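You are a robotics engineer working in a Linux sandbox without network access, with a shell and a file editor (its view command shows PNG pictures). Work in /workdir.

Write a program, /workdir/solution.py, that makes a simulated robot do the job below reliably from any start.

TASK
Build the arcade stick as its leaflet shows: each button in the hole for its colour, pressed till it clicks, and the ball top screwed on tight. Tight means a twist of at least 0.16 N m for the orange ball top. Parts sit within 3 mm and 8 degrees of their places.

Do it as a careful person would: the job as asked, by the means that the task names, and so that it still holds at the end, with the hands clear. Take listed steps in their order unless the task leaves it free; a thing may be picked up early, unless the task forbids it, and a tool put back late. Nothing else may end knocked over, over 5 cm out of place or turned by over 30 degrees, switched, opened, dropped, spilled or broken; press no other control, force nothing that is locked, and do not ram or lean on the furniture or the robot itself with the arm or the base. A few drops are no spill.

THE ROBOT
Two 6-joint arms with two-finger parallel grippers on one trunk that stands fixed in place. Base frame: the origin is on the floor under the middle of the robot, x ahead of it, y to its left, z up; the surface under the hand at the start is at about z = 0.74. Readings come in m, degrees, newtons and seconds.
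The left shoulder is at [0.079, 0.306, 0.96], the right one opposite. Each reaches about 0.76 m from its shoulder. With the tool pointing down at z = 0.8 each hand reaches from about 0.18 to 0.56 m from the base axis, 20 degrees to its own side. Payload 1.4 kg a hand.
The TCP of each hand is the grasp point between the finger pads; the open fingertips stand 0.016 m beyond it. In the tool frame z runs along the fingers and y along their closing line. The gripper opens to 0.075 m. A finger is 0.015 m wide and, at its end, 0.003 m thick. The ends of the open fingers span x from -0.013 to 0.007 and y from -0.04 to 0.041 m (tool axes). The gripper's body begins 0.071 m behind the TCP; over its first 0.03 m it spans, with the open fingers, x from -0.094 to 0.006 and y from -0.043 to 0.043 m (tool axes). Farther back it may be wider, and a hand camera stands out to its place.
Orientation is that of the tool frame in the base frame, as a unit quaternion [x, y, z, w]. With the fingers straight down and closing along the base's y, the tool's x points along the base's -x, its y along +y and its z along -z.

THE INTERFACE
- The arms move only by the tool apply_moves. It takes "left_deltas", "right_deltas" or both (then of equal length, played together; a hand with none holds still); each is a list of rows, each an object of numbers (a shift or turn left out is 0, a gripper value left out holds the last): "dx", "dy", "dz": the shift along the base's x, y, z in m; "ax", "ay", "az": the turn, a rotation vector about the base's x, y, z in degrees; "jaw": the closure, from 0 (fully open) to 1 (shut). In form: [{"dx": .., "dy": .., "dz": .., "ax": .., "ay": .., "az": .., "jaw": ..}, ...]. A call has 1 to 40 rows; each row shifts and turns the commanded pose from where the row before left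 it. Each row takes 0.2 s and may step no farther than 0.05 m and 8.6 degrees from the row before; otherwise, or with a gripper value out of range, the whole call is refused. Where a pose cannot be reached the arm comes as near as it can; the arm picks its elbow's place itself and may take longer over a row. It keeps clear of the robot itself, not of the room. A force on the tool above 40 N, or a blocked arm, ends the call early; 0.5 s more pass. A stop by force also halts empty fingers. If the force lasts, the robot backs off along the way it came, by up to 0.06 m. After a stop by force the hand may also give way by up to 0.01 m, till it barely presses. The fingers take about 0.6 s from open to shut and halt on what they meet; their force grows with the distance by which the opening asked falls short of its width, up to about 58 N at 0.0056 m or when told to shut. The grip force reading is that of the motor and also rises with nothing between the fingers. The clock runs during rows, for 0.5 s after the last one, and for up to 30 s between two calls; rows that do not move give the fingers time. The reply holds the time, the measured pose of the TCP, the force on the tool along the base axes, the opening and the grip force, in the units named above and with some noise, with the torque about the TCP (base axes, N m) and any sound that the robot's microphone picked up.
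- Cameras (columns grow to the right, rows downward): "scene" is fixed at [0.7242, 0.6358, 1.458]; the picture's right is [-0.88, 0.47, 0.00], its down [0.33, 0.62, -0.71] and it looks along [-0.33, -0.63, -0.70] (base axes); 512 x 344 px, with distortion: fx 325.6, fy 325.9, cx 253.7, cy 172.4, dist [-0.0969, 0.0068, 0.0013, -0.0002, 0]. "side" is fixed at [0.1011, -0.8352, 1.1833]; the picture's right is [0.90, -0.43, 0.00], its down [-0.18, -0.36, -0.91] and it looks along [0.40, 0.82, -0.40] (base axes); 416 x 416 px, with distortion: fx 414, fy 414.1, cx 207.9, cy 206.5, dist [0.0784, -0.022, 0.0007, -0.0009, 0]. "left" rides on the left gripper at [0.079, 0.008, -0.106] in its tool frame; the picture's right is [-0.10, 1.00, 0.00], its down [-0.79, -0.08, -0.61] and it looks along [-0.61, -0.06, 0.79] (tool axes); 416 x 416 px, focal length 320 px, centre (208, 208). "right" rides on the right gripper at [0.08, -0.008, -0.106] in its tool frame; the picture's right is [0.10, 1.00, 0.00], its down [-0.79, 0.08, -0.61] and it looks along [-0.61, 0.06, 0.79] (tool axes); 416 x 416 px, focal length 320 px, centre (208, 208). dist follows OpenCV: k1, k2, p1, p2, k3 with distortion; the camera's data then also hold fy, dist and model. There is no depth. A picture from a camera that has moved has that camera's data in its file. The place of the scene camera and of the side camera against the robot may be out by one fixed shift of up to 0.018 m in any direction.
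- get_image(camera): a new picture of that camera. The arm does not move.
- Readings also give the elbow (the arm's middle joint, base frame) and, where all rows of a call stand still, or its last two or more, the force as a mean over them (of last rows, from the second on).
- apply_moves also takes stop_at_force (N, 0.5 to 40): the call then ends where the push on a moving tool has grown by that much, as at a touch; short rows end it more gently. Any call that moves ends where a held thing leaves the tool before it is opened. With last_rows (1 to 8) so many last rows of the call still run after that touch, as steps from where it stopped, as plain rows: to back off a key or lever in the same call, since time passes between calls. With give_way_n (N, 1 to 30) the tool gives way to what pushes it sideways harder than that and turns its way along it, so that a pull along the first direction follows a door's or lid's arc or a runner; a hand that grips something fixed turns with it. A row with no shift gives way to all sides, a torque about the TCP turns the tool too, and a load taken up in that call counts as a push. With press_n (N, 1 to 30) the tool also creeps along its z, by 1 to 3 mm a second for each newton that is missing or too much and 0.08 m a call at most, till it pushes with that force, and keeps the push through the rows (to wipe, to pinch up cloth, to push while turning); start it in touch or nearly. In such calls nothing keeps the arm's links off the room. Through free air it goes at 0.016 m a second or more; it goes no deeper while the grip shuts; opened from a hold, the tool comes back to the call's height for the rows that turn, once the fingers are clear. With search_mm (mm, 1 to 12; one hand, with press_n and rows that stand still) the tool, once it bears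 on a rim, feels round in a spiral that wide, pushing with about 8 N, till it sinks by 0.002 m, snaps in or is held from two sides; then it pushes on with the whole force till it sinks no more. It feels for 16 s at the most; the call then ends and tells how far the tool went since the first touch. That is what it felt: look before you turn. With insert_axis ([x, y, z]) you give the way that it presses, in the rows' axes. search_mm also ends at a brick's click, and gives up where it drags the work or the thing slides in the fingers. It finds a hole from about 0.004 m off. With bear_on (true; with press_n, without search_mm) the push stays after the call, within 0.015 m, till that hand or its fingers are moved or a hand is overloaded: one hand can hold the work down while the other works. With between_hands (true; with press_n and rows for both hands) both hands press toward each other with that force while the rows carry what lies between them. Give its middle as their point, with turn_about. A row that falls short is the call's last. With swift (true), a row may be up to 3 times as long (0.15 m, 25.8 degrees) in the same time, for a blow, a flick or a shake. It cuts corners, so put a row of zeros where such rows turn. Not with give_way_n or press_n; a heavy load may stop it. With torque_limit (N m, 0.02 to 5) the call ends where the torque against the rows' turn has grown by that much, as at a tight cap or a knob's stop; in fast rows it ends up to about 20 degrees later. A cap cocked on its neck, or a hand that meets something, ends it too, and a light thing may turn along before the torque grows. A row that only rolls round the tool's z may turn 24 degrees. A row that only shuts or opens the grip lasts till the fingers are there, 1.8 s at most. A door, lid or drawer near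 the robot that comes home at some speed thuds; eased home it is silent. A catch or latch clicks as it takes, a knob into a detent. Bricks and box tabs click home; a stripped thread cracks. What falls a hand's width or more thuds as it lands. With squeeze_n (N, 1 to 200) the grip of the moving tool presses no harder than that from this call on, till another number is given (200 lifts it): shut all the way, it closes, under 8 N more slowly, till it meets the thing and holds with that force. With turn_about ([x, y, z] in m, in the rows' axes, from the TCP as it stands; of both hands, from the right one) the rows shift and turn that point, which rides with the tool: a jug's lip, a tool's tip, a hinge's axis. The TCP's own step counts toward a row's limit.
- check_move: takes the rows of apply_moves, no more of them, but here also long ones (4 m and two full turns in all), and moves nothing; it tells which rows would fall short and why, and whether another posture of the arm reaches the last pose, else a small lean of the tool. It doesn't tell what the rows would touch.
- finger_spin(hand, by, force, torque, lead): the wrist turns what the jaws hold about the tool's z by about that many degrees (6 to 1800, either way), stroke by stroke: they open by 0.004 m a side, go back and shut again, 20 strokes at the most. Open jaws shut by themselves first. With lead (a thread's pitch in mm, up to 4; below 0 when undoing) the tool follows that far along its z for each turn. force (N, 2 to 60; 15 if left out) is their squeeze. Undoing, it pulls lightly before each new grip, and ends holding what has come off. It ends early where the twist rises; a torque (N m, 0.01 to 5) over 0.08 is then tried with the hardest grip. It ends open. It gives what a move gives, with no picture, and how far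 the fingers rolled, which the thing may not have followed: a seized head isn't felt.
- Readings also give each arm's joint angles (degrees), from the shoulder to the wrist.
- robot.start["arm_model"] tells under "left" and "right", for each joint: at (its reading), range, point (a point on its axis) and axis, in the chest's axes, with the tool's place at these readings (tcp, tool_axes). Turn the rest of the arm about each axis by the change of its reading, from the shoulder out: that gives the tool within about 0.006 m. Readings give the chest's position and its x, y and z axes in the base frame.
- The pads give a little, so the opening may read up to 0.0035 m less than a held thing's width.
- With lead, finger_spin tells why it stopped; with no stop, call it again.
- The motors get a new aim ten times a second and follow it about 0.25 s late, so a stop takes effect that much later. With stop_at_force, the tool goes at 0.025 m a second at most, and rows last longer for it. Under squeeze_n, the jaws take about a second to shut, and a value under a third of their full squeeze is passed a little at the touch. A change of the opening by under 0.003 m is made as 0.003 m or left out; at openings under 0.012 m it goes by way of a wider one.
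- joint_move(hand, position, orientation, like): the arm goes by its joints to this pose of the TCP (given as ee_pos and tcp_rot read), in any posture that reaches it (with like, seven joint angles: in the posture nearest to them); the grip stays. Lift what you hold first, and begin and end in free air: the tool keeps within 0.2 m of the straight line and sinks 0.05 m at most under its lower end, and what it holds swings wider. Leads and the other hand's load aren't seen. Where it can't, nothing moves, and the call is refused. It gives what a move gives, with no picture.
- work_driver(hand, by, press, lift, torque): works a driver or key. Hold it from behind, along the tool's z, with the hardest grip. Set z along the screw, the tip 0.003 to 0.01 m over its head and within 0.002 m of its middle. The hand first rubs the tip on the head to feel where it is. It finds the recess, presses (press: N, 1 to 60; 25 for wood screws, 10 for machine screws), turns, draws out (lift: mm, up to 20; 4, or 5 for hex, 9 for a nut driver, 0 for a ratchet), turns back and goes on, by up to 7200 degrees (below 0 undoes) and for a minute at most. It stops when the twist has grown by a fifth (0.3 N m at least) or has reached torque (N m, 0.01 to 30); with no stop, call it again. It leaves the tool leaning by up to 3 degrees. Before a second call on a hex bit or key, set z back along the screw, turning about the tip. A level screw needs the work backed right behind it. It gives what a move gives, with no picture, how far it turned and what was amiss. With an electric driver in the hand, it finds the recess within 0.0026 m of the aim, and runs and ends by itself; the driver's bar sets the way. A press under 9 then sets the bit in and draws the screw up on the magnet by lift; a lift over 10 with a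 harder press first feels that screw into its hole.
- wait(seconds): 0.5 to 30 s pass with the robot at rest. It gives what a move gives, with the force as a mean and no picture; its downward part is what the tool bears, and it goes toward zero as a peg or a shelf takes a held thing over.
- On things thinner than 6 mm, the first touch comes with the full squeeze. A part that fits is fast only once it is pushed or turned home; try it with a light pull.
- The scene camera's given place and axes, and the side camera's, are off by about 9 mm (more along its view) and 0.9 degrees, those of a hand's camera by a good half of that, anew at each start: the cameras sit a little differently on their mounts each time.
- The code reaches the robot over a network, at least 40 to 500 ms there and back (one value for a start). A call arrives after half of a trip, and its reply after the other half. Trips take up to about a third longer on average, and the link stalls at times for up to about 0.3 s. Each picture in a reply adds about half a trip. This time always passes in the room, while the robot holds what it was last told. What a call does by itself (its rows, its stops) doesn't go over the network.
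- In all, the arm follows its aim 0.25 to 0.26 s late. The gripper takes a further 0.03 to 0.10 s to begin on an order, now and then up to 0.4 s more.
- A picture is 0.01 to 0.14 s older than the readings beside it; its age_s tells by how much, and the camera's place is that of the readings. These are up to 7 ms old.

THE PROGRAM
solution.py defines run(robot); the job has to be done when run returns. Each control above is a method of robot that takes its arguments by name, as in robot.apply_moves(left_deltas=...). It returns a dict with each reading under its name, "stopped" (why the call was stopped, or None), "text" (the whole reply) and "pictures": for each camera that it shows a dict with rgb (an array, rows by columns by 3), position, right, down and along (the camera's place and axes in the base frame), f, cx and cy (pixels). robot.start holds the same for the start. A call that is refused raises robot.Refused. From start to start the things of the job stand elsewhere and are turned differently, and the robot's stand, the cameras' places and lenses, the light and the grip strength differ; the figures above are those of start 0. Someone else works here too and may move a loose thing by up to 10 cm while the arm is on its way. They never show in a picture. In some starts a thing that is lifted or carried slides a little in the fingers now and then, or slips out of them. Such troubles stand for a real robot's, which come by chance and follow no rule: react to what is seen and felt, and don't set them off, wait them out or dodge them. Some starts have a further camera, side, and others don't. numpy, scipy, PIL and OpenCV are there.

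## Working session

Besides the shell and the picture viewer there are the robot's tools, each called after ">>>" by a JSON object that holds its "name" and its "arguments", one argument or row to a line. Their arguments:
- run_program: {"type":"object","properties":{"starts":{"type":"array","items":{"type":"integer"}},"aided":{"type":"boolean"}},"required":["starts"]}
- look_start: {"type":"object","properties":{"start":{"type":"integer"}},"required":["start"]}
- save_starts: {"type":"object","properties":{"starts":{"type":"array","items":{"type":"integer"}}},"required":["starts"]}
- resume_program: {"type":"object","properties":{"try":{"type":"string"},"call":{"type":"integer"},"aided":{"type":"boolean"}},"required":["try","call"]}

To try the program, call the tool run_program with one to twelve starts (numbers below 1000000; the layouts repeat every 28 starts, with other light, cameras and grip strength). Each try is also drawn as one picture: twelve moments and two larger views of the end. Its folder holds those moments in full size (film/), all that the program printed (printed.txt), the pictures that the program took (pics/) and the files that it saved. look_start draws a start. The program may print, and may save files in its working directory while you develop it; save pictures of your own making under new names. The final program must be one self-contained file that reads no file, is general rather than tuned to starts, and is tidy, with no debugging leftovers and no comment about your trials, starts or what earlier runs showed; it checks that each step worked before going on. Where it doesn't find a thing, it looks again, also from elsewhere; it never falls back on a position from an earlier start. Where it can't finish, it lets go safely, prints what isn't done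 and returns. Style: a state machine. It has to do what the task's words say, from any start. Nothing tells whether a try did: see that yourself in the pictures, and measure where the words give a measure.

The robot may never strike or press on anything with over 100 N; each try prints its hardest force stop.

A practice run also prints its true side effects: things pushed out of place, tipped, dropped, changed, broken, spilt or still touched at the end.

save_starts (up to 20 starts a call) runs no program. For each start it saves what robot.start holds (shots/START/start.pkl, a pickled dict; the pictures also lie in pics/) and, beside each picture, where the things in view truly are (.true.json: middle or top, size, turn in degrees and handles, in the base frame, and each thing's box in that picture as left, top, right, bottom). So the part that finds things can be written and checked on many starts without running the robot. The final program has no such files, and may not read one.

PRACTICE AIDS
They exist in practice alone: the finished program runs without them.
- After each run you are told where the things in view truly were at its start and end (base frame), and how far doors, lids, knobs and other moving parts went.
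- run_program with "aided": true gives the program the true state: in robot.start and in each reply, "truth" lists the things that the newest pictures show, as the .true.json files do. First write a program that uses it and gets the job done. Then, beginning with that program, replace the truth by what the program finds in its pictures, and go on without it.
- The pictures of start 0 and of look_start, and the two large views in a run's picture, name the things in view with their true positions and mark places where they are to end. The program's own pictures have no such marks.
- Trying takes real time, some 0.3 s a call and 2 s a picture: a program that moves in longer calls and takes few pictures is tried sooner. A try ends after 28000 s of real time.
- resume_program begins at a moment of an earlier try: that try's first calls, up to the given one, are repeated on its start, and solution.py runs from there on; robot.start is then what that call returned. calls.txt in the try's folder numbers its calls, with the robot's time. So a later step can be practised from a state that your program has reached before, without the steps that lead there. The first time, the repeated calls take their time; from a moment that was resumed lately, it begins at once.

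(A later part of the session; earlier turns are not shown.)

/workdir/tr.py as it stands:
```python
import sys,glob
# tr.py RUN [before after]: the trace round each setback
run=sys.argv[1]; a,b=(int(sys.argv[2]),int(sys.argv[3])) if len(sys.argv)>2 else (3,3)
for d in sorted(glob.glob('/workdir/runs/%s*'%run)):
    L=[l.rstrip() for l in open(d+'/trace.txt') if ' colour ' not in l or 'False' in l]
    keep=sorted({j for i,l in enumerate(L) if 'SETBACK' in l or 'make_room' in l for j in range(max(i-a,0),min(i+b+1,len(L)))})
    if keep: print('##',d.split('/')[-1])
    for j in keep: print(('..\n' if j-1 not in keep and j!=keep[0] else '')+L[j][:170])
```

>>> {"name": "run_program", "arguments": {
  "starts": [7,9,13,14,15,16,17,19,21,24,25,27],
  "aided": true
}}

```text
start 7: the program ran to its end; ended at 1463 s after 600 calls; force stops 0; side effects: none; picture: runs/031_start7/film.png
truly, at the start (base frame, m): grey arcade stick case middle [0.465, -0.03, 0.789], turned -90.0 degrees; black shaft cover middle [0.58, 0.318, 0.747], turned -166.0 degrees; white dust washer middle [0.616, 0.241, 0.755], turned -81.0 degrees; wooden palm rest middle [0.282, 0.257, 0.748], turned -86.0 degrees; red arcade button middle [0.307, -0.122, 0.756], turned 150.0 degrees; yellow arcade button middle [0.295, 0.08, 0.756], turned -13.0 degrees; green arcade button middle [0.572, -0.258, 0.756], turned -62.0 degrees; blue arcade button middle [0.361, -0.346, 0.756], turned -136.0 degrees; green arcade button middle [0.505, 0.358, 0.756], turned -104.0 degrees; blue arcade button middle [0.632, -0.165, 0.756], turned 131.0 degrees; red arcade button middle [0.48, -0.36, 0.756], turned 30.0 degrees; yellow arcade button middle [0.427, 0.403, 0.756], turned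 -173.0 degrees; small white arcade button middle [0.394, -0.26, 0.756], turned 23.0 degrees; small purple arcade button middle [0.637, -0.092, 0.756], turned -64.0 degrees; orange ball top middle [0.61, -0.009, 0.756], turned -3.0 degrees; black pickup middle [0.43, -0.49, 0.757], turned -90.0 degrees
truly, at the end (base frame, m): grey arcade stick case middle [0.442, -0.036, 0.789], turned -82.0 degrees; black shaft cover middle [0.444, 0.059, 0.811], turned 98.0 degrees; white dust washer middle [0.444, 0.059, 0.797], turned -53.0 degrees; wooden palm rest middle [0.369, -0.047, 0.804], turned -82.0 degrees; red arcade button middle [0.463, -0.028, 0.791], turned 152.0 degrees; yellow arcade button middle [0.481, -0.067, 0.791], turned 72.0 degrees; green arcade button middle [0.486, -0.108, 0.791], turned -16.0 degrees; blue arcade button middle [0.439, -0.073, 0.791], turned -151.0 degrees; green arcade button middle [0.422, -0.034, 0.791], turned 122.0 degrees; blue arcade button middle [0.484, -0.15, 0.791], turned 150.0 degrees; red arcade button middle [0.445, -0.114, 0.791], turned 2.0 degrees; yellow arcade button middle [0.443, -0.155, 0.791], turned 128.0 degrees; small white arcade button middle [0.501, 0.098, 0.791], turned 61.0 degrees; small purple arcade button middle [0.51, 0.034, 0.791], turned -44.0 degrees; orange ball top middle [0.444, 0.06, 0.845], turned 23.0 degrees; black pickup middle [0.43, -0.49, 0.757], turned -90.0 degrees
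Setback: the left arm finds no free way.
Setback: the shaft cover is not where it was seen.
The arcade stick is built.
calls 598 clock 1462 real 727 setbacks {10: 2} off: []; worst of the rest 1.4 [[23.0], [23.0], [24.0]]

start 9: the program ran to its end; ended at 873 s after 322 calls; force stops 0; side effects: none; picture: runs/031_start9/film.png
truly, at the start (base frame, m): grey arcade stick case middle [0.515, -0.08, 0.789], turned -90.0 degrees; black shaft cover middle [0.493, 0.109, 0.755], turned 47.0 degrees; white dust washer middle [0.638, 0.173, 0.755], turned -104.0 degrees; wooden palm rest middle [0.57, 0.356, 0.748], turned 170.0 degrees; red arcade button middle [0.303, -0.357, 0.756], turned -168.0 degrees; yellow arcade button middle [0.363, 0.137, 0.756], turned 125.0 degrees; green arcade button middle [0.772, -0.265, 0.756], turned -127.0 degrees; blue arcade button middle [0.687, -0.208, 0.756], turned 122.0 degrees; green arcade button middle [0.462, 0.164, 0.756], turned 80.0 degrees; blue arcade button middle [0.369, -0.09, 0.756], turned -107.0 degrees; red arcade button middle [0.538, -0.268, 0.756], turned -83.0 degrees; yellow arcade button middle [0.367, 0.01, 0.756], turned -99.0 degrees; small white arcade button middle [0.565, -0.355, 0.756], turned 153.0 degrees; small purple arcade button middle [0.313, -0.117, 0.756], turned 176.0 degrees; orange ball top middle [0.667, -0.013, 0.756], turned -91.0 degrees; lever parts board middle [0.611, 0.18, 0.747], turned -104.0 degrees
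truly, at the end (base frame, m): grey arcade stick case middle [0.515, -0.08, 0.789], turned -90.0 degrees; black shaft cover middle [0.493, 0.109, 0.755], turned 47.0 degrees; white dust washer middle [0.638, 0.173, 0.755], turned -104.0 degrees; wooden palm rest middle [0.57, 0.356, 0.748], turned 170.0 degrees; red arcade button middle [0.303, -0.357, 0.756], turned -168.0 degrees; yellow arcade button middle [0.363, 0.137, 0.756], turned 125.0 degrees; green arcade button middle [0.772, -0.265, 0.756], turned -127.0 degrees; blue arcade button middle [0.687, -0.208, 0.756], turned 122.0 degrees; green arcade button middle [0.462, 0.164, 0.756], turned 80.0 degrees; blue arcade button middle [0.369, -0.09, 0.756], turned -107.0 degrees; red arcade button middle [0.537, -0.075, 0.791], turned -74.0 degrees; yellow arcade button middle [0.549, -0.116, 0.791], turned -51.0 degrees; small white arcade button middle [0.592, 0.045, 0.791], turned -164.0 degrees; small purple arcade button middle [0.592, -0.02, 0.791], turned 167.0 degrees; orange ball top middle [0.667, -0.013, 0.756], turned -91.0 degrees; black pickup middle [0.48, -0.54, 0.757], turned -90.0 degrees
Setback: the green button is out of reach.
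Setback: the green button is out of reach.
Setback: the green button is out of reach.
Setback: the green button is out of reach.
Setback: the green button is out of reach.
Setback: the green button is out of reach.
Setback: the green button is out of reach.
Setback: the green button is out of reach.
Setback: the green button is out of reach.
Setback: the green button is out of reach.
Not done: green button, blue button, green button, blue button, red button, yellow button, shaft cover, dust washer, ball top, palm rest.
calls 320 clock 872 real 387 setbacks {4: 10} off: ['green button 250/0', 'blue button 151/0', 'green button 244/0', 'blue button 145/0', 'red button 87/0', 'yellow button 96/0', 'shaft cover 116/0', 'dust washer 196/0', 'ball top 165/0', 'palm rest 458/0']; worst of the rest 0.5 []

start 13: the program ran to its end; ended at 1479 s after 595 calls; force stops 0; side effects: none; picture: runs/031_start13/film.png
truly, at the start (base frame, m): grey arcade stick case middle [0.472, -0.093, 0.789], turned 4.0 degrees; black shaft cover middle [0.729, 0.115, 0.755], turned -16.0 degrees; white dust washer middle [0.633, 0.125, 0.755], turned -90.0 degrees; wooden palm rest middle [0.4, 0.278, 0.748], turned -30.0 degrees; red arcade button middle [0.539, -0.372, 0.756], turned 5.0 degrees; yellow arcade button middle [0.313, 0.086, 0.756], turned 127.0 degrees; green arcade button middle [0.313, -0.297, 0.756], turned 116.0 degrees; blue arcade button middle [0.628, -0.362, 0.756], turned 119.0 degrees; green arcade button middle [0.679, -0.193, 0.756], turned -56.0 degrees; blue arcade button middle [0.379, -0.258, 0.756], turned 56.0 degrees; red arcade button middle [0.387, -0.481, 0.756], turned -31.0 degrees; yellow arcade button middle [0.673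, 0.003, 0.756], turned 164.0 degrees; small white arcade button middle [0.308, -0.362, 0.756], turned -108.0 degrees; small purple arcade button middle [0.425, 0.058, 0.756], turned 36.0 degrees; orange ball top middle [0.733, 0.195, 0.756], turned 14.0 degrees
truly, at the end (base frame, m): grey arcade stick case middle [0.472, -0.093, 0.789], turned 4.0 degrees; black shaft cover middle [0.376, -0.083, 0.811], turned -56.0 degrees; white dust washer middle [0.376, -0.082, 0.797], turned -118.0 degrees; wooden palm rest middle [0.477, -0.167, 0.804], turned 3.0 degrees; red arcade button middle [0.466, -0.071, 0.791], turned 26.0 degrees; yellow arcade button middle [0.591, -0.101, 0.791], turned 107.0 degrees; green arcade button middle [0.468, -0.113, 0.791], turned 165.0 degrees; blue arcade button middle [0.508, -0.098, 0.791], turned 156.0 degrees; green arcade button middle [0.547, -0.054, 0.791], turned -37.0 degrees; blue arcade button middle [0.588, -0.059, 0.791], turned 74.0 degrees; red arcade button middle [0.549, -0.096, 0.791], turned 138.0 degrees; yellow arcade button middle [0.506, -0.056, 0.791], turned 159.0 degrees; small white arcade button middle [0.342, -0.024, 0.791], turned -48.0 degrees; small purple arcade button middle [0.407, -0.019, 0.791], turned 63.0 degrees; orange ball top middle [0.376, -0.084, 0.845], turned -72.0 degrees; black pickup middle [0.48, -0.59, 0.757], turned -90.0 degrees
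Setback: the shaft cover is not to be seen.
The arcade stick is built.
calls 593 clock 1478 real 758 setbacks {10: 1} off: []; worst of the rest 2.7 [[-72.0], [-72.0], [-72.0]]

start 14: the program ran to its end; ended at 3142 s after 1362 calls; force stops 0; side effects: stick rest is still touched; picture: runs/031_start14/film.png
truly, at the start (base frame, m): grey arcade stick case middle [0.465, -0.13, 0.789], turned -90.0 degrees; black shaft cover middle [0.493, 0.15, 0.747], turned 58.0 degrees; white dust washer middle [0.594, 0.122, 0.755], turned -119.0 degrees; wooden palm rest middle [0.364, 0.29, 0.748], turned 3.0 degrees; red arcade button middle [0.376, -0.419, 0.756], turned -106.0 degrees; yellow arcade button middle [0.414, 0.09, 0.756], turned -102.0 degrees; green arcade button middle [0.623, -0.425, 0.756], turned -7.0 degrees; blue arcade button middle [0.62, -0.09, 0.756], turned -170.0 degrees; green arcade button middle [0.263, 0.039, 0.756], turned 173.0 degrees; blue arcade button middle [0.606, -0.169, 0.756], turned 178.0 degrees; red arcade button middle [0.566, -0.34, 0.756], turned -65.0 degrees; yellow arcade button middle [0.398, 0.176, 0.756], turned -99.0 degrees; small white arcade button middle [0.625, -0.285, 0.756], turned -31.0 degrees; small purple arcade button middle [0.243, -0.029, 0.756], turned -38.0 degrees; orange ball top middle [0.264, -0.094, 0.756], turned -80.0 degrees; black pickup middle [0.43, -0.59, 0.757], turned -90.0 degrees
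truly, at the end (base frame, m): grey arcade stick case middle [0.465, -0.13, 0.789], turned -90.0 degrees; black shaft cover middle [0.48, -0.035, 0.811], turned 160.0 degrees; white dust washer middle [0.48, -0.036, 0.797], turned -140.0 degrees; wooden palm rest middle [0.192, 0.515, 0.976], turned 59.0 degrees; red arcade button middle [0.457, -0.207, 0.791], turned -126.0 degrees; yellow arcade button middle [0.499, -0.166, 0.791], turned 7.0 degrees; green arcade button middle [0.499, -0.207, 0.791], turned 54.0 degrees; blue arcade button middle [0.457, -0.166, 0.791], turned 150.0 degrees; green arcade button middle [0.445, -0.125, 0.791], turned 137.0 degrees; blue arcade button middle [0.491, -0.248, 0.791], turned -170.0 degrees; red arcade button middle [0.487, -0.125, 0.791], turned 35.0 degrees; yellow arcade button middle [0.449, -0.248, 0.791], turned -125.0 degrees; small white arcade button middle [0.542, -0.005, 0.791], turned 0.0 degrees; small purple arcade button middle [0.542, -0.07, 0.791], turned -82.0 degrees; orange ball top middle [0.48, -0.035, 0.845], turned 177.0 degrees; black pickup middle [0.43, -0.59, 0.757], turned -90.0 degrees
Setback: the shaft cover is not where it was seen.
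Setback: the left arm stopped in row 14 (left hand): the held thing left the tool; the commanded pose is now the measured one.
Setback: the palm rest does not go in.
Setback: the palm rest is not to be seen.
Setback: the palm rest is not where it was seen.
Setback: the palm rest is not to be seen.
Setback: the palm rest is not to be seen.
Setback: the palm rest does not go in.
Setback: the palm rest is not where it was seen.
Setback: the palm rest is not where it was seen.
Setback: the palm rest is not to be seen.
Setback: there is no place for the palm rest.
Not done: palm rest.
calls 1360 clock 3142 real 1384 setbacks {10: 1, 13: 10} off: ['palm rest 696/155']; worst of the rest 1.0 [[175.0], [176.0], [177.0]]

start 15: the program ran to its end; ended at 1206 s after 501 calls; force stops 0; side effects: none; picture: runs/031_start15/film.png
truly, at the start (base frame, m): grey arcade stick case middle [0.383, 0.25, 0.789], turned 41.0 degrees; black shaft cover middle [0.476, 0.467, 0.755], turned -16.0 degrees; white dust washer middle [0.422, 0.577, 0.755], turned -32.0 degrees; wooden palm rest middle [0.158, 0.725, 0.748], turned -142.0 degrees; red arcade button middle [0.509, 0.05, 0.756], turned -105.0 degrees; yellow arcade button middle [0.227, 0.488, 0.756], turned -9.0 degrees; green arcade button middle [0.611, 0.051, 0.756], turned -148.0 degrees; blue arcade button middle [0.6, 0.169, 0.756], turned -110.0 degrees; green arcade button middle [0.282, 0.371, 0.756], turned -44.0 degrees; blue arcade button middle [0.574, 0.001, 0.756], turned -9.0 degrees; red arcade button middle [0.541, 0.461, 0.756], turned -130.0 degrees; yellow arcade button middle [0.139, 0.509, 0.756], turned 63.0 degrees; small white arcade button middle [0.687, 0.295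, 0.756], turned -118.0 degrees; small purple arcade button middle [0.29, 0.608, 0.756], turned 74.0 degrees; orange ball top middle [0.603, 0.343, 0.756], turned 67.0 degrees; lever parts board middle [0.407, 0.553, 0.747], turned -32.0 degrees
truly, at the end (base frame, m): grey arcade stick case middle [0.383, 0.25, 0.789], turned 41.0 degrees; black shaft cover middle [0.302, 0.198, 0.811], turned -60.0 degrees; white dust washer middle [0.302, 0.198, 0.797], turned -96.0 degrees; wooden palm rest middle [0.433, 0.195, 0.804], turned -138.0 degrees; red arcade button middle [0.365, 0.263, 0.791], turned 174.0 degrees; yellow arcade button middle [0.388, 0.299, 0.791], turned -75.0 degrees; green arcade button middle [0.393, 0.232, 0.791], turned -133.0 degrees; blue arcade button middle [0.455, 0.348, 0.791], turned -90.0 degrees; green arcade button middle [0.419, 0.326, 0.791], turned -56.0 degrees; blue arcade button middle [0.416, 0.268, 0.791], turned 17.0 degrees; red arcade button middle [0.446, 0.295, 0.791], turned 118.0 degrees; yellow arcade button middle [0.482, 0.316, 0.791], turned 20.0 degrees; small white arcade button middle [0.239, 0.225, 0.791], turned 178.0 degrees; small purple arcade button middle [0.287, 0.268, 0.791], turned 13.0 degrees; orange ball top middle [0.302, 0.198, 0.845], turned -79.0 degrees; lever parts board middle [0.405, 0.556, 0.747], turned -39.0 degrees
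The arcade stick is built.
calls 499 clock 1206 real 590 setbacks {} off: []; worst of the rest 1.8 [[-80.0], [-79.0], [-79.0]]

start 16: the program ran to its end; ended at 1474 s after 597 calls; force stops 0; side effects: none; picture: runs/031_start16/film.png
truly, at the start (base frame, m): grey arcade stick case middle [0.504, 0.02, 0.789], turned 36.0 degrees; black shaft cover middle [0.697, 0.269, 0.755], turned -41.0 degrees; white dust washer middle [0.633, 0.275, 0.755], turned -90.0 degrees; wooden palm rest middle [0.669, 0.504, 0.748], turned -170.0 degrees; red arcade button middle [0.281, -0.307, 0.756], turned 15.0 degrees; yellow arcade button middle [0.607, 0.382, 0.756], turned 23.0 degrees; green arcade button middle [0.323, -0.217, 0.756], turned 153.0 degrees; blue arcade button middle [0.573, -0.281, 0.756], turned 16.0 degrees; green arcade button middle [0.288, 0.362, 0.756], turned 22.0 degrees; blue arcade button middle [0.442, -0.339, 0.756], turned 41.0 degrees; red arcade button middle [0.413, -0.251, 0.756], turned -64.0 degrees; yellow arcade button middle [0.266, 0.163, 0.756], turned 47.0 degrees; small white arcade button middle [0.505, -0.254, 0.756], turned 2.0 degrees; small purple arcade button middle [0.495, 0.391, 0.756], turned -101.0 degrees; orange ball top middle [0.47, 0.248, 0.756], turned 75.0 degrees; black pickup middle [0.48, -0.44, 0.757], turned -90.0 degrees
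truly, at the end (base frame, m): grey arcade stick case middle [0.504, 0.02, 0.789], turned 36.0 degrees; black shaft cover middle [0.418, -0.024, 0.811], turned -135.0 degrees; white dust washer middle [0.418, -0.023, 0.797], turned -126.0 degrees; wooden palm rest middle [0.547, -0.039, 0.809], turned -143.0 degrees; red arcade button middle [0.571, 0.059, 0.791], turned 71.0 degrees; yellow arcade button middle [0.609, 0.077, 0.791], turned -6.0 degrees; green arcade button middle [0.512, 0.001, 0.791], turned 48.0 degrees; blue arcade button middle [0.584, 0.111, 0.791], turned 55.0 degrees; green arcade button middle [0.546, 0.093, 0.791], turned -130.0 degrees; blue arcade button middle [0.538, 0.035, 0.791], turned 106.0 degrees; red arcade button middle [0.487, 0.035, 0.791], turned -34.0 degrees; yellow arcade button middle [0.513, 0.069, 0.791], turned -49.0 degrees; small white arcade button middle [0.358, 0.008, 0.791], turned 41.0 degrees; small purple arcade button middle [0.41, 0.047, 0.791], turned -149.0 degrees; orange ball top middle [0.419, -0.024, 0.845], turned -54.0 degrees; silver pickup middle [0.48, -0.515, 0.757], turned -90.0 degrees
Setback: the palm rest is not where it was seen.
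The arcade stick is built.
calls 595 clock 1474 real 753 setbacks {13: 1} off: ['palm rest 5/2']; worst of the rest 1.0 [[-54.0], [-54.0], [-54.0]]

start 17: the program ran to its end; ended at 1434 s after 566 calls; force stops 0; side effects: none; picture: runs/031_start17/film.png
truly, at the start (base frame, m): grey arcade stick case middle [0.44, -0.019, 0.789], turned -90.0 degrees; black shaft cover middle [0.452, 0.19, 0.755], turned -113.0 degrees; white dust washer middle [0.573, 0.211, 0.755], turned -90.0 degrees; wooden palm rest middle [0.589, 0.413, 0.748], turned 111.0 degrees; red arcade button middle [0.652, -0.11, 0.756], turned -116.0 degrees; yellow arcade button middle [0.242, 0.228, 0.756], turned 116.0 degrees; green arcade button middle [0.327, -0.284, 0.756], turned 23.0 degrees; blue arcade button middle [0.497, -0.252, 0.756], turned -27.0 degrees; green arcade button middle [0.251, 0.051, 0.756], turned -87.0 degrees; blue arcade button middle [0.585, -0.309, 0.756], turned 149.0 degrees; red arcade button middle [0.299, -0.201, 0.756], turned -21.0 degrees; yellow arcade button middle [0.398, 0.281, 0.756], turned -81.0 degrees; small white arcade button middle [0.385, -0.351, 0.756], turned -77.0 degrees; small purple arcade button middle [0.597, 0.065, 0.756], turned -141.0 degrees; orange ball top middle [0.66, -0.003, 0.756], turned 125.0 degrees; lever parts board middle [0.545, 0.21, 0.747], turned -90.0 degrees
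truly, at the end (base frame, m): grey arcade stick case middle [0.44, -0.019, 0.789], turned -90.0 degrees; black shaft cover middle [0.454, 0.076, 0.811], turned -128.0 degrees; white dust washer middle [0.454, 0.076, 0.797], turned -110.0 degrees; wooden palm rest middle [0.365, -0.019, 0.804], turned -90.0 degrees; red arcade button middle [0.462, -0.014, 0.791], turned -113.0 degrees; yellow arcade button middle [0.424, -0.137, 0.791], turned 59.0 degrees; green arcade button middle [0.474, -0.096, 0.791], turned 86.0 degrees; blue arcade button middle [0.466, -0.137, 0.791], turned 6.0 degrees; green arcade button middle [0.42, -0.014, 0.791], turned -146.0 degrees; blue arcade button middle [0.432, -0.055, 0.791], turned -128.0 degrees; red arcade button middle [0.432, -0.096, 0.791], turned -87.0 degrees; yellow arcade button middle [0.474, -0.055, 0.791], turned -116.0 degrees; small white arcade button middle [0.517, 0.106, 0.791], turned -26.0 degrees; small purple arcade button middle [0.517, 0.041, 0.791], turned -146.0 degrees; orange ball top middle [0.455, 0.076, 0.845], turned 70.0 degrees; black pickup middle [0.43, -0.49, 0.757], turned -90.0 degrees
Setback: the green button is not where it was seen.
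The arcade stick is built.
calls 564 clock 1433 real 640 setbacks {6: 1} off: []; worst of the rest 1.2 [[70.0], [70.0], [70.0]]

start 19: the program ran to its end; ended at 1076 s after 455 calls; force stops 0; side effects: none; picture: runs/031_start19/film.png
truly, at the start (base frame, m): grey arcade stick case middle [0.562, -0.046, 0.789], turned -6.0 degrees; black shaft cover middle [0.677, 0.251, 0.755], turned -147.0 degrees; white dust washer middle [0.707, 0.155, 0.755], turned -89.0 degrees; wooden palm rest middle [0.356, 0.271, 0.748], turned 88.0 degrees; red arcade button middle [0.575, -0.356, 0.756], turned 163.0 degrees; yellow arcade button middle [0.369, 0.104, 0.756], turned -173.0 degrees; green arcade button middle [0.354, -0.099, 0.756], turned -152.0 degrees; blue arcade button middle [0.499, -0.353, 0.756], turned 39.0 degrees; green arcade button middle [0.572, 0.241, 0.756], turned -5.0 degrees; blue arcade button middle [0.434, -0.336, 0.756], turned -58.0 degrees; red arcade button middle [0.705, -0.219, 0.756], turned -60.0 degrees; yellow arcade button middle [0.497, 0.213, 0.756], turned -67.0 degrees; small white arcade button middle [0.34, -0.426, 0.756], turned -128.0 degrees; small purple arcade button middle [0.575, 0.352, 0.756], turned -110.0 degrees; orange ball top middle [0.568, 0.153, 0.756], turned -133.0 degrees
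truly, at the end (base frame, m): grey arcade stick case middle [0.562, -0.046, 0.789], turned -6.0 degrees; black shaft cover middle [0.677, 0.251, 0.755], turned -147.0 degrees; white dust washer middle [0.707, 0.155, 0.755], turned -89.0 degrees; wooden palm rest middle [0.356, 0.271, 0.748], turned 88.0 degrees; red arcade button middle [0.575, -0.356, 0.756], turned 163.0 degrees; yellow arcade button middle [0.369, 0.104, 0.756], turned -173.0 degrees; green arcade button middle [0.354, -0.099, 0.756], turned -152.0 degrees; blue arcade button middle [0.682, -0.032, 0.791], turned 67.0 degrees; green arcade button middle [0.642, -0.02, 0.791], turned -30.0 degrees; blue arcade button middle [0.434, -0.336, 0.756], turned -58.0 degrees; red arcade button middle [0.559, -0.024, 0.791], turned -40.0 degrees; yellow arcade button middle [0.601, -0.016, 0.791], turned -85.0 degrees; small white arcade button middle [0.446, 0.043, 0.791], turned 48.0 degrees; small purple arcade button middle [0.51, 0.037, 0.791], turned -151.0 degrees; orange ball top middle [0.568, 0.153, 0.756], turned -133.0 degrees; black pickup middle [0.53, -0.54, 0.757], turned -90.0 degrees
Setback: the purple button is not where it was seen.
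Setback: the green button is not where it was seen.
Setback: the green button is not where it was seen.
Setback: the green button is not where it was seen.
Setback: the green button is not where it was seen.
Setback: the green button is not where it was seen.
Setback: the green button is not where it was seen.
Setback: the green button is not where it was seen.
Setback: the green button is not where it was seen.
Setback: the green button is not where it was seen.
Setback: the green button is not where it was seen.
Not done: green button, blue button, red button, yellow button, shaft cover, dust washer, ball top, palm rest.
calls 453 clock 1076 real 463 setbacks {1: 1, 6: 10} off: ['green button 98/0', 'blue button 89/0', 'red button 87/0', 'yellow button 96/0', 'shaft cover 347/0', 'dust washer 299/0', 'ball top 219/0', 'palm rest 442/0']; worst of the rest 0.9 []

start 21: the program ran to its end; ended at 771 s after 313 calls; force stops 0; side effects: none; picture: runs/031_start21/film.png
truly, at the start (base frame, m): grey arcade stick case middle [0.365, 0.374, 0.789], turned -41.0 degrees; black shaft cover middle [0.314, 0.648, 0.755], turned -115.0 degrees; white dust washer middle [0.213, 0.618, 0.755], turned -21.0 degrees; wooden palm rest middle [0.168, 0.795, 0.748], turned 38.0 degrees; red arcade button middle [0.535, 0.258, 0.756], turned -37.0 degrees; yellow arcade button middle [0.158, 0.465, 0.756], turned -17.0 degrees; green arcade button middle [0.234, 0.234, 0.756], turned -64.0 degrees; blue arcade button middle [0.432, 0.117, 0.756], turned -94.0 degrees; green arcade button middle [-0.02, 0.569, 0.756], turned -46.0 degrees; blue arcade button middle [0.479, 0.474, 0.756], turned -63.0 degrees; red arcade button middle [0.599,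 0.296, 0.756], turned -5.0 degrees; yellow arcade button middle [0.181, 0.309, 0.756], turned 46.0 degrees; small white arcade button middle [0.519, 0.077, 0.756], turned -131.0 degrees; small purple arcade button middle [0.419, 0.56, 0.756], turned 179.0 degrees; orange ball top middle [0.292, 0.552, 0.757], turned 124.0 degrees; lever parts board middle [0.203, 0.592, 0.747], turned -21.0 degrees
truly, at the end (base frame, m): grey arcade stick case middle [0.365, 0.374, 0.789], turned -41.0 degrees; black shaft cover middle [0.314, 0.648, 0.755], turned -115.0 degrees; white dust washer middle [0.213, 0.618, 0.755], turned -21.0 degrees; wooden palm rest middle [0.168, 0.795, 0.748], turned 38.0 degrees; red arcade button middle [0.375, 0.394, 0.791], turned -75.0 degrees; yellow arcade button middle [0.158, 0.465, 0.756], turned -17.0 degrees; green arcade button middle [0.234, 0.234, 0.756], turned -64.0 degrees; blue arcade button middle [0.432, 0.117, 0.756], turned -94.0 degrees; green arcade button middle [-0.02, 0.569, 0.756], turned -46.0 degrees; blue arcade button middle [0.479, 0.474, 0.756], turned -63.0 degrees; red arcade button middle [0.599, 0.296, 0.756], turned -5.0 degrees; yellow arcade button middle [0.181, 0.309, 0.756], turned 46.0 degrees; small white arcade button middle [0.321, 0.514, 0.791], turned -169.0 degrees; small purple arcade button middle [0.37, 0.471, 0.791], turned 174.0 degrees; orange ball top middle [0.292, 0.552, 0.757], turned 124.0 degrees; lever parts board middle [0.203, 0.592, 0.747], turned -21.0 degrees
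Setback: the yellow button is not where it was seen.
Setback: the yellow button is not where it was seen.
Setback: the yellow button is not where it was seen.
Setback: the yellow button is not where it was seen.
Setback: the yellow button is not where it was seen.
Setback: the yellow button is not where it was seen.
Setback: the yellow button is not where it was seen.
Setback: the yellow button is not where it was seen.
Setback: the yellow button is not where it was seen.
Setback: the yellow button is not where it was seen.
Not done: yellow button, green button, blue button, green button, blue button, red button, yellow button, shaft cover, dust washer, ball top, palm rest.
calls 311 clock 770 real 374 setbacks {3: 10} off: ['yellow button 245/0', 'green button 243/0', 'blue button 162/0', 'green button 175/0', 'blue button 163/0', 'red button 88/0', 'yellow button 266/0', 'shaft cover 208/0', 'dust washer 197/0', 'ball top 137/115', 'palm rest 503/0']; worst of the rest 0.8 []

start 24: the program ran to its end; ended at 1722 s after 638 calls; force stops 0; side effects: none; picture: runs/031_start24/film.png
truly, at the start (base frame, m): grey arcade stick case middle [0.512, -0.124, 0.789], turned -93.0 degrees; black shaft cover middle [0.518, 0.265, 0.755], turned -85.0 degrees; white dust washer middle [0.633, 0.125, 0.755], turned -90.0 degrees; wooden palm rest middle [0.308, 0.196, 0.748], turned 142.0 degrees; red arcade button middle [0.674, -0.174, 0.756], turned -40.0 degrees; yellow arcade button middle [0.363, 0.004, 0.756], turned -47.0 degrees; green arcade button middle [0.25, -0.28, 0.756], turned -135.0 degrees; blue arcade button middle [0.562, -0.388, 0.756], turned -127.0 degrees; green arcade button middle [0.664, 0.234, 0.756], turned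 -90.0 degrees; blue arcade button middle [0.423, -0.442, 0.756], turned 173.0 degrees; red arcade button middle [0.359, -0.329, 0.756], turned 17.0 degrees; yellow arcade button middle [0.713, 0.095, 0.756], turned -149.0 degrees; small white arcade button middle [0.427, -0.371, 0.756], turned -147.0 degrees; small purple arcade button middle [0.662, -0.02, 0.756], turned 99.0 degrees; orange ball top middle [0.485, 0.146, 0.756], turned -37.0 degrees; black pickup middle [0.48, -0.59, 0.757], turned -90.0 degrees
truly, at the end (base frame, m): grey arcade stick case middle [0.504, -0.153, 0.789], turned -92.0 degrees; black shaft cover middle [0.522, -0.059, 0.811], turned -113.0 degrees; white dust washer middle [0.522, -0.059, 0.797], turned -106.0 degrees; wooden palm rest middle [0.308, 0.196, 0.748], turned 142.0 degrees; red arcade button middle [0.526, -0.149, 0.791], turned -32.0 degrees; yellow arcade button middle [0.537, -0.191, 0.791], turned 175.0 degrees; green arcade button middle [0.535, -0.232, 0.791], turned 106.0 degrees; blue arcade button middle [0.525, -0.272, 0.791], turned 51.0 degrees; green arcade button middle [0.484, -0.148, 0.791], turned -130.0 degrees; blue arcade button middle [0.495, -0.189, 0.791], turned 169.0 degrees; red arcade button middle [0.493, -0.23, 0.791], turned 6.0 degrees; yellow arcade button middle [0.483, -0.271, 0.791], turned -179.0 degrees; small white arcade button middle [0.586, -0.031, 0.791], turned -103.0 degrees; small purple arcade button middle [0.583, -0.096, 0.791], turned 100.0 degrees; orange ball top middle [0.523, -0.059, 0.845], turned -52.0 degrees; black pickup middle [0.48, -0.59, 0.757], turned -90.0 degrees
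Setback: the left arm finds no free way.
Setback: the left arm finds no free way.
Setback: the left arm finds no free way.
Setback: the left arm finds no free way.
Setback: the left arm finds no free way.
Setback: the left arm finds no free way.
Setback: the left arm finds no free way.
Setback: the left arm finds no free way.
Setback: the left arm finds no free way.
Setback: the left arm finds no free way.
Not done: palm rest.
calls 636 clock 1722 real 932 setbacks {13: 10} off: ['palm rest 372/0']; worst of the rest 1.2 [[-49.0], [-52.0]]

start 25: the program ran to its end; ended at 1664 s after 695 calls; force stops 0; side effects: none; picture: runs/031_start25/film.png
truly, at the start (base frame, m): grey arcade stick case middle [0.501, -0.023, 0.789], turned -92.0 degrees; black shaft cover middle [0.56, 0.187, 0.755], turned -111.0 degrees; white dust washer middle [0.677, 0.223, 0.755], turned -98.0 degrees; wooden palm rest middle [0.39, 0.383, 0.748], turned 95.0 degrees; red arcade button middle [0.681, -0.218, 0.756], turned 4.0 degrees; yellow arcade button middle [0.464, 0.365, 0.756], turned -42.0 degrees; green arcade button middle [0.541, -0.256, 0.756], turned -46.0 degrees; blue arcade button middle [0.687, -0.123, 0.756], turned 12.0 degrees; green arcade button middle [0.324, -0.05, 0.756], turned -84.0 degrees; blue arcade button middle [0.317, -0.18, 0.756], turned 173.0 degrees; red arcade button middle [0.414, -0.269, 0.756], turned 4.0 degrees; yellow arcade button middle [0.351, 0.17, 0.756], turned 47.0 degrees; small white arcade button middle [0.532, -0.373, 0.756], turned 164.0 degrees; small purple arcade button middle [0.55, 0.273, 0.756], turned -124.0 degrees; orange ball top middle [0.666, -0.015, 0.756], turned 51.0 degrees
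truly, at the end (base frame, m): grey arcade stick case middle [0.479, -0.003, 0.789], turned -83.0 degrees; black shaft cover middle [0.482, 0.093, 0.813], turned -23.0 degrees; white dust washer middle [0.483, 0.091, 0.797], turned -146.0 degrees; wooden palm rest middle [0.405, -0.012, 0.804], turned -83.0 degrees; red arcade button middle [0.5, 0.005, 0.791], turned 31.0 degrees; yellow arcade button middle [0.478, -0.122, 0.791], turned -88.0 degrees; green arcade button middle [0.522, -0.075, 0.791], turned -86.0 degrees; blue arcade button middle [0.52, -0.117, 0.791], turned 20.0 degrees; green arcade button middle [0.458, -0.001, 0.791], turned 9.0 degrees; blue arcade button middle [0.475, -0.04, 0.791], turned 110.0 degrees; red arcade button middle [0.481, -0.081, 0.791], turned -40.0 degrees; yellow arcade button middle [0.517, -0.034, 0.791], turned 49.0 degrees; small white arcade button middle [0.539, 0.131, 0.791], turned -145.0 degrees; small purple arcade button middle [0.547, 0.066, 0.791], turned -139.0 degrees; orange ball top middle [0.481, 0.093, 0.845], turned 2.0 degrees; black pickup middle [0.48, -0.49, 0.757], turned -90.0 degrees
Setback: the ball top is not where it was seen.
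Setback: the ball top is not where it was seen.
Setback: the ball top is not where it was seen.
Setback: the left arm stopped in row 4 (left hand): the arm was blocked; the commanded pose is now the measured one.
Setback: the left arm stopped in row 4 (left hand): the arm was blocked; the commanded pose is now the measured one.
The arcade stick is built.
calls 693 clock 1664 real 781 setbacks {12: 5} off: []; worst of the rest 2.2 [[5.0], [2.0]]

start 27: the program ran to its end; ended at 3806 s after 1470 calls; force stops 0; side effects: stick board on the floor; picture: runs/031_start27/film.png
truly, at the start (base frame, m): grey arcade stick case middle [0.529, -0.187, 0.789], turned 86.0 degrees; black shaft cover middle [0.389, 0.081, 0.755], turned 125.0 degrees; white dust washer middle [0.61, 0.089, 0.755], turned -87.0 degrees; wooden palm rest middle [0.48, 0.277, 0.748], turned 172.0 degrees; red arcade button middle [0.259, -0.35, 0.756], turned -15.0 degrees; yellow arcade button middle [0.263, 0.066, 0.756], turned 171.0 degrees; green arcade button middle [0.671, -0.418, 0.756], turned -58.0 degrees; blue arcade button middle [0.334, -0.234, 0.756], turned -176.0 degrees; green arcade button middle [0.32, 0.078, 0.756], turned 110.0 degrees; blue arcade button middle [0.473, -0.446, 0.756], turned -152.0 degrees; red arcade button middle [0.329, -0.163, 0.756], turned 161.0 degrees; yellow arcade button middle [0.297, 0.144, 0.756], turned 173.0 degrees; small white arcade button middle [0.392, -0.411, 0.756], turned -116.0 degrees; small purple arcade button middle [0.379, -0.107, 0.756], turned -38.0 degrees; orange ball top middle [0.376, -0.003, 0.756], turned -118.0 degrees; lever parts board middle [0.582, 0.087, 0.747], turned -87.0 degrees
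truly, at the end (base frame, m): grey arcade stick case middle [0.529, -0.187, 0.789], turned 86.0 degrees; black shaft cover middle [0.507, -0.28, 0.811], turned 169.0 degrees; white dust washer middle [0.508, -0.281, 0.797], turned 24.0 degrees; wooden palm rest middle [0.602, -0.191, 0.804], turned -94.0 degrees; red arcade button middle [0.542, -0.11, 0.791], turned 128.0 degrees; yellow arcade button middle [0.497, -0.149, 0.791], turned -177.0 degrees; green arcade button middle [0.548, -0.193, 0.791], turned -33.0 degrees; blue arcade button middle [0.51, -0.067, 0.791], turned 102.0 degrees; green arcade button middle [0.5, -0.108, 0.791], turned 139.0 degrees; blue arcade button middle [0.539, -0.151, 0.791], turned -83.0 degrees; red arcade button middle [0.506, -0.19, 0.791], turned 137.0 degrees; yellow arcade button middle [0.552, -0.07, 0.791], turned 142.0 degrees; small white arcade button middle [0.444, -0.306, 0.791], turned -102.0 degrees; small purple arcade button middle [0.448, -0.242, 0.791], turned -33.0 degrees; orange ball top middle [0.508, -0.28, 0.845], turned 179.0 degrees; black pickup middle [0.43, -0.59, 0.757], turned -90.0 degrees
Setback: the green button is not where it was seen.
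Setback: the green button is not where it was seen.
Setback: the yellow button is not where it was seen.
Setback: the yellow button is not where it was seen.
Setback: the yellow button is not where it was seen.
Setback: the case is not where it was seen.
Setback: the case is not to be seen.
Setback: the case is not to be seen.
Setback: the case is not to be seen.
Setback: the case is not to be seen.
Setback: the case is not to be seen.
Setback: the case is not to be seen.
Setback: the case is not to be seen.
Setback: the dust washer has slipped out.
The arcade stick is built.
calls 1468 clock 3805 real 1986 setbacks {4: 2, 9: 3, 11: 9} off: []; worst of the rest 1.5 [[178.0], [179.0], [179.0]]
```

```bash
cd /workdir; python3 tr.py 031 2 1
```

```text
## 031_start13
333-334 inspect 1s 0.69/0.9 0.69/2.2
334-338 press 3s
338-338 choose 0s  === shaft cover SETBACK the shaft cover is not to be seen
338-343 recover 3s
## 031_start14
344-348 press 4s
348-348 choose 0s  === shaft cover
348-353 study 6s 0.09/3.5 0.29/5.1 0.26/2.0 0.39/2.5 0.33/4.0 0.07/2.8 SETBACK the shaft cover is not where it was seen
353-360 recover 5s
..
554-554 plan 1s  left cost 10.1 lean 15 direct
554-563 pick 6s 0.71/2.4 0.65/1.6 0.63/1.1
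563-564 bring 2s  SETBACK the left arm stopped in row 14 (left hand): the held thing left the tool; the commanded pose is now the measured one
564-571 recover 4s
..
671-671 plan 0s  left cost 11.3 lean 20 direct
671-680 pick 5s 0.77/2.3 0.73/1.7 0.71/2.7
680-706 bring 47s 0.71/0.8 0.73/1.4 0.73/2.2 SETBACK the palm rest does not go in
706-716 recover 11s
..
774-779 find_case 6s
779-793 calibrate 18s
793-793 choose 0s  === palm rest SETBACK the palm rest is not to be seen
793-802 recover 11s
..
865-880 calibrate 18s
880-880 choose 0s  === palm rest
880-880 study 0s  SETBACK the palm rest is not where it was seen
880-890 recover 11s
..
948-953 find_case 6s
953-968 calibrate 17s
968-968 choose 0s  === palm rest SETBACK the palm rest is not to be seen
968-977 recover 11s
..
1035-1040 find_case 6s
1040-1055 calibrate 17s
1055-1055 choose 0s  === palm rest SETBACK the palm rest is not to be seen
1055-1065 recover 14s
1065-1091 bring 43s 0.30/3.7 0.72/2.1 0.75/0.7 0.74/1.4 SETBACK the palm rest does not go in
1091-1100 recover 10s
..
1163-1178 calibrate 15s
1178-1178 choose 0s  === palm rest
1178-1178 study 0s  SETBACK the palm rest is not where it was seen
1178-1188 recover 10s
..
1253-1269 calibrate 18s
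1269-1269 choose 0s  === palm rest
1269-1269 study 0s  SETBACK the palm rest is not where it was seen
1269-1278 recover 9s
..
1336-1341 find_case 5s
1341-1357 calibrate 19s
1357-1357 choose 0s  === palm rest SETBACK the palm rest is not to be seen
1358-1358 put_aside 1s  SETBACK there is no place for the palm rest
1357-1360 finish 6s
## 031_start16
523-530 study 6s 0.71/0.7 0.90/1.0
530-530 plan 25s  left cost 29.2 lean 35 spot
530-536 pick 6s 0.68/1.8 0.70/1.5 0.62/5.6 SETBACK the palm rest is not where it was seen
536-541 recover 2s
## 031_start17
242-242 choose 0s  === green button
242-242 plan 4s  right cost 2.5 lean 0 direct
242-248 pick 4s 0.52/0.7 0.35/1.4 0.29/1.5 SETBACK the green button is not where it was seen
248-253 recover 2s
## 031_start19
121-121 choose 0s  === purple button
121-121 plan 4s  left cost 4.0 lean 15 direct
121-125 pick 5s 0.21/1.3 SETBACK the purple button is not where it was seen
125-130 recover 3s
..
260-260 choose 0s  === green button
260-260 plan 1s  right cost 5.2 lean 20 direct
260-266 pick 4s 0.38/0.5 0.33/0.9 0.24/0.9 SETBACK the green button is not where it was seen
266-271 recover 2s
..
280-280 choose 0s  === green button
280-280 plan 2s  right cost 5.2 lean 20 direct
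280-286 pick 4s 0.38/0.2 0.34/0.6 0.24/1.1 SETBACK the green button is not where it was seen
286-291 recover 2s
..
300-300 choose 0s  === green button
300-300 plan 3s  right cost 5.2 lean 20 direct
300-306 pick 4s 0.39/0.5 0.34/0.9 0.24/2.4 SETBACK the green button is not where it was seen
306-311 recover 2s
..
320-320 choose 0s  === green button
320-320 plan 4s  right cost 5.2 lean 20 direct
320-326 pick 5s 0.37/0.3 0.35/1.8 0.25/2.1 SETBACK the green button is not where it was seen
326-333 recover 4s
..
341-341 choose 0s  === green button
341-341 plan 3s  right cost 5.2 lean 20 direct
341-347 pick 5s 0.38/0.2 0.32/0.8 0.23/1.1 SETBACK the green button is not where it was seen
347-352 recover 3s
..
360-360 choose 0s  === green button
360-360 plan 2s  right cost 5.2 lean 20 direct
360-366 pick 7s 0.36/0.6 0.34/2.0 0.22/2.6 SETBACK the green button is not where it was seen
366-371 recover 3s
..
380-380 choose 0s  === green button
380-380 plan 5s  right cost 5.2 lean 20 direct
380-386 pick 5s 0.38/0.5 0.33/0.8 0.21/2.1 SETBACK the green button is not where it was seen
386-393 recover 4s
..
402-402 choose 0s  === green button
402-402 plan 1s  right cost 5.2 lean 20 direct
402-408 pick 5s 0.38/1.0 0.34/1.0 0.21/1.0 SETBACK the green button is not where it was seen
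408-415 recover 4s
..
424-424 choose 0s  === green button
424-424 plan 4s  right cost 5.2 lean 20 direct
424-430 pick 6s 0.41/0.5 0.33/1.0 0.25/0.6 SETBACK the green button is not where it was seen
430-435 recover 2s
..
443-443 choose 0s  === green button
443-443 plan 3s  right cost 5.2 lean 20 direct
443-449 pick 5s 0.36/0.3 0.32/1.0 0.21/1.2 SETBACK the green button is not where it was seen
449-453 finish 2s
## 031_start21
168-168 choose 0s  === yellow button
168-168 plan 1s  left cost 4.9 lean 15 direct
168-170 pick 2s 0.11/0.7 SETBACK the yellow button is not where it was seen
170-175 recover 2s
..
183-183 choose 0s  === yellow button
183-183 plan 2s  left cost 4.7 lean 15 direct
183-185 pick 2s 0.20/0.5 SETBACK the yellow button is not where it was seen
185-190 recover 2s
..
198-198 choose 0s  === yellow button
198-198 plan 2s  left cost 4.7 lean 15 direct
198-200 pick 2s 0.25/0.2 SETBACK the yellow button is not where it was seen
200-205 recover 2s
..
213-213 choose 0s  === yellow button
213-213 plan 2s  left cost 4.9 lean 15 direct
213-215 pick 2s 0.20/0.5 SETBACK the yellow button is not where it was seen
215-220 recover 2s
..
228-228 choose 0s  === yellow button
228-228 plan 1s  left cost 4.7 lean 15 direct
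228-232 pick 3s 0.33/0.2 0.03/1.6 SETBACK the yellow button is not where it was seen
232-237 recover 2s
..
245-245 choose 0s  === yellow button
245-245 plan 4s  left cost 4.7 lean 15 direct
245-247 pick 3s 0.26/0.7 SETBACK the yellow button is not where it was seen
247-252 recover 2s
..
260-260 choose 0s  === yellow button
260-260 plan 2s  left cost 4.7 lean 15 direct
260-262 pick 3s 0.24/0.2 SETBACK the yellow button is not where it was seen
262-267 recover 2s
..
275-275 choose 0s  === yellow button
275-275 plan 2s  left cost 4.7 lean 15 direct
275-277 pick 2s 0.14/0.2 SETBACK the yellow button is not where it was seen
277-282 recover 2s
..
290-290 choose 0s  === yellow button
290-290 plan 4s  left cost 4.8 lean 15 direct
290-292 pick 3s 0.21/0.2 SETBACK the yellow button is not where it was seen
292-297 recover 3s
..
305-305 choose 0s  === yellow button
305-305 plan 4s  left cost 4.7 lean 15 direct
305-307 pick 3s 0.26/0.3 SETBACK the yellow button is not where it was seen
307-311 finish 2s
## 031_start24
122-122 choose 0s  === purple button
122-122 plan 0s  right cost 8.3 lean 40 direct
122-151 make_room 31s
151-151 plan 7s  left cost 20.6 lean 55 direct
..
538-545 study 6s 0.85/1.8 0.70/2.1
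545-545 plan 25s  left cost 16.8 lean 35 direct
545-545 pick 0s  SETBACK the left arm finds no free way
545-555 recover 14s
555-555 choose 0s  === palm rest
555-555 plan 42s  left cost 16.8 lean 35 direct
555-556 pick 5s  SETBACK the left arm finds no free way
556-564 recover 5s
564-564 choose 0s  === palm rest
564-564 plan 26s  left cost 16.8 lean 35 direct
564-565 pick 5s  SETBACK the left arm finds no free way
565-571 recover 3s
571-571 choose 0s  === palm rest
571-571 plan 21s  left cost 16.8 lean 35 direct
571-572 pick 4s  SETBACK the left arm finds no free way
572-583 recover 6s
583-583 choose 0s  === palm rest
583-583 plan 20s  left cost 16.8 lean 35 direct
583-584 pick 4s  SETBACK the left arm finds no free way
584-594 recover 6s
594-594 choose 0s  === palm rest
594-594 plan 20s  left cost 16.8 lean 35 direct
594-595 pick 5s  SETBACK the left arm finds no free way
595-603 recover 4s
603-603 choose 0s  === palm rest
603-603 plan 20s  left cost 16.8 lean 35 direct
603-604 pick 4s  SETBACK the left arm finds no free way
604-612 recover 4s
612-612 choose 0s  === palm rest
612-612 plan 20s  left cost 16.8 lean 35 direct
612-613 pick 4s  SETBACK the left arm finds no free way
613-619 recover 3s
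619-619 choose 0s  === palm rest
619-619 plan 21s  left cost 16.8 lean 35 direct
619-620 pick 4s  SETBACK the left arm finds no free way
620-631 recover 6s
631-631 choose 0s  === palm rest
631-631 plan 19s  left cost 16.8 lean 35 direct
631-632 pick 4s  SETBACK the left arm finds no free way
632-636 finish 1s
## 031_start25
332-337 study 5s 0.30/2.7 0.17/1.2 0.33/3.1 0.18/1.8 0.47/2.1 0.14/1.8
337-337 plan 4s  left cost 7.6 lean 35 direct
337-364 make_room 52s
364-364 plan 12s  left cost 1.7 lean 15 direct
..
407-415 study 6s 0.64/1.0 0.66/1.0 0.71/0.6 0.41/1.1 0.66/1.0 0.64/0.8
415-415 plan 6s  right cost 23.5 lean 55 spot
415-423 pick 8s 0.79/1.0 0.64/4.6 0.10/1.5 SETBACK the ball top is not where it was seen
423-428 recover 3s
..
436-445 study 8s 0.72/0.4 0.79/0.5 0.75/0.6 0.52/0.8 0.34/1.1 0.72/0.3
445-445 plan 8s  right cost 22.7 lean 55 spot
445-449 pick 4s 0.79/0.8 0.24/2.8 SETBACK the ball top is not where it was seen
449-454 recover 3s
..
462-471 study 8s 0.75/0.5 0.81/1.0 0.74/0.2 0.55/0.7 0.72/1.2 0.78/0.7
471-471 plan 5s  right cost 20.9 lean 55 spot
471-475 pick 3s 0.79/1.3 0.55/5.4 SETBACK the ball top is not where it was seen
475-480 recover 3s
..
488-496 study 7s 0.73/1.5 0.76/0.6 0.79/0.6 0.40/1.3 0.73/1.5 0.76/0.5
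496-496 plan 1s  right cost 20.9 lean 55 spot
496-513 make_room 22s  SETBACK the left arm stopped in row 4 (left hand): the arm was blocked; the commanded pose is now the measured one
513-527 recover 8s
527-527 choose 0s  === ball top
527-527 plan 1s  right cost 20.9 lean 55 spot
527-545 make_room 23s  SETBACK the left arm stopped in row 4 (left hand): the arm was blocked; the commanded pose is now the measured one
545-557 recover 8s
## 031_start27
189-189 choose 0s  === green button
189-189 plan 3s  right cost 2.7 lean 0 direct
189-195 pick 4s 0.43/0.5 0.35/0.7 0.27/1.0 SETBACK the green button is not where it was seen
195-200 recover 2s
..
209-209 choose 0s  === green button
209-209 plan 3s  right cost 2.7 lean 0 direct
209-218 pick 7s 0.34/1.0 0.35/0.6 0.28/0.6 SETBACK the green button is not where it was seen
218-223 recover 3s
..
359-359 choose 0s  === yellow button
359-359 plan 6s  right cost 4.7 lean 20 direct
359-365 pick 5s 0.52/0.5 0.45/1.4 0.29/2.0 SETBACK the yellow button is not where it was seen
365-370 recover 3s
..
380-380 choose 0s  === yellow button
380-380 plan 5s  right cost 4.7 lean 20 direct
380-388 pick 7s 0.56/0.2 0.47/0.5 0.27/1.3 SETBACK the yellow button is not where it was seen
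388-393 recover 3s
..
403-403 choose 0s  === yellow button
403-403 plan 2s  right cost 4.7 lean 20 direct
403-412 pick 7s 0.53/0.1 0.44/0.8 0.28/1.0 SETBACK the yellow button is not where it was seen
412-417 recover 2s
..
486-486 plan 14s  right cost 16.7 lean 45 direct
486-498 pick 10s 0.66/2.2 0.56/1.8 0.66/0.8
498-501 bring 5s 0.64/2.3 SETBACK the case is not where it was seen
501-511 recover 14s
511-569 look_around 47s
569-614 find_case 152s  SETBACK the case is not to be seen
614-615 recover 1s
615-673 look_around 43s
673-710 find_case 111s  SETBACK the case is not to be seen
710-711 recover 1s
711-768 look_around 43s
768-804 find_case 104s  SETBACK the case is not to be seen
804-805 recover 1s
805-863 look_around 49s
863-890 find_case 97s  SETBACK the case is not to be seen
890-891 recover 1s
891-949 look_around 47s
949-987 find_case 111s  SETBACK the case is not to be seen
987-988 recover 1s
988-1046 look_around 33s
1046-1085 find_case 96s  SETBACK the case is not to be seen
1085-1086 recover 0s
1086-1144 look_around 33s
1144-1174 find_case 99s  SETBACK the case is not to be seen
1174-1175 recover 1s
1175-1233 look_around 31s
1233-1245 find_case 63s
1245-1249 bring 3s  SETBACK the dust washer has slipped out
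1249-1254 recover 2s
## 031_start7
351-356 study 6s 0.26/6.6 0.47/1.9 0.50/0.6 0.46/2.1 0.50/0.6 0.18/2.0
356-356 plan 6s  left cost 6.3 lean 30 direct
356-384 make_room 64s
384-384 plan 19s  left cost 20.7 lean 40 spot
..
403-403 choose 0s  === shaft cover
403-403 plan 9s  left cost 0.2 lean 0 direct
403-403 pick 0s  SETBACK the left arm finds no free way
403-408 recover 3s
408-408 choose 0s  === shaft cover
408-408 plan 13s  left cost 0.2 lean 0 direct
408-410 pick 2s 0.27/0.6 SETBACK the shaft cover is not where it was seen
410-415 recover 2s
## 031_start9
193-193 choose 0s  === green button
193-193 plan 0s  right cost 4.7 lean 5 direct
193-193 plan 1s  SETBACK the green button is out of reach
193-198 recover 3s
198-207 search 9s 0.35/2.2 0.81/1.2 0.30/1.1 0.75/2.9 0.43/0.6 0.31/0.8
207-207 choose 0s  === green button
207-207 plan 0s  SETBACK the green button is out of reach
207-212 recover 3s
212-220 search 8s 0.36/1.2 0.27/1.0 0.37/1.2 0.79/4.0 0.37/0.6 0.47/0.7
220-220 choose 0s  === green button
220-220 plan 0s  SETBACK the green button is out of reach
220-225 recover 2s
225-234 search 9s 0.30/1.7 0.36/3.1 0.28/2.1 0.79/4.2 0.30/1.1 0.80/1.0
234-234 choose 0s  === green button
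234-234 plan 0s  SETBACK the green button is out of reach
234-239 recover 3s
239-248 search 9s 0.33/2.9 0.80/1.4 0.28/1.3 0.79/3.3 0.36/0.6 0.38/0.7
248-248 choose 0s  === green button
248-248 plan 0s  SETBACK the green button is out of reach
248-253 recover 3s
253-261 search 10s 0.30/2.3 0.75/2.6 0.39/0.7 0.80/3.4 0.40/0.5 0.77/1.1
261-261 choose 0s  === green button
261-261 plan 0s  SETBACK the green button is out of reach
261-266 recover 3s
266-274 search 8s 0.33/1.7 0.27/1.5 0.32/0.3 0.79/3.7 0.46/0.4 0.80/0.9
274-274 choose 0s  === green button
274-274 plan 0s  SETBACK the green button is out of reach
274-279 recover 3s
279-288 search 12s 0.25/1.7 0.30/2.5 0.25/0.9 0.79/3.8 0.29/0.8 0.76/0.8
288-288 choose 0s  === green button
288-288 plan 0s  SETBACK the green button is out of reach
288-293 recover 3s
293-302 search 11s 0.32/2.3 0.77/2.4 0.39/0.6 0.74/3.2 0.39/0.4 0.75/1.3
302-302 choose 0s  === green button
302-302 plan 0s  SETBACK the green button is out of reach
302-307 recover 3s
307-316 search 13s 0.25/3.6 0.31/3.5 0.33/1.1 0.79/4.4 0.45/1.3 0.71/1.5
316-316 choose 0s  === green button
316-316 plan 1s  SETBACK the green button is out of reach
316-320 finish 3s
```

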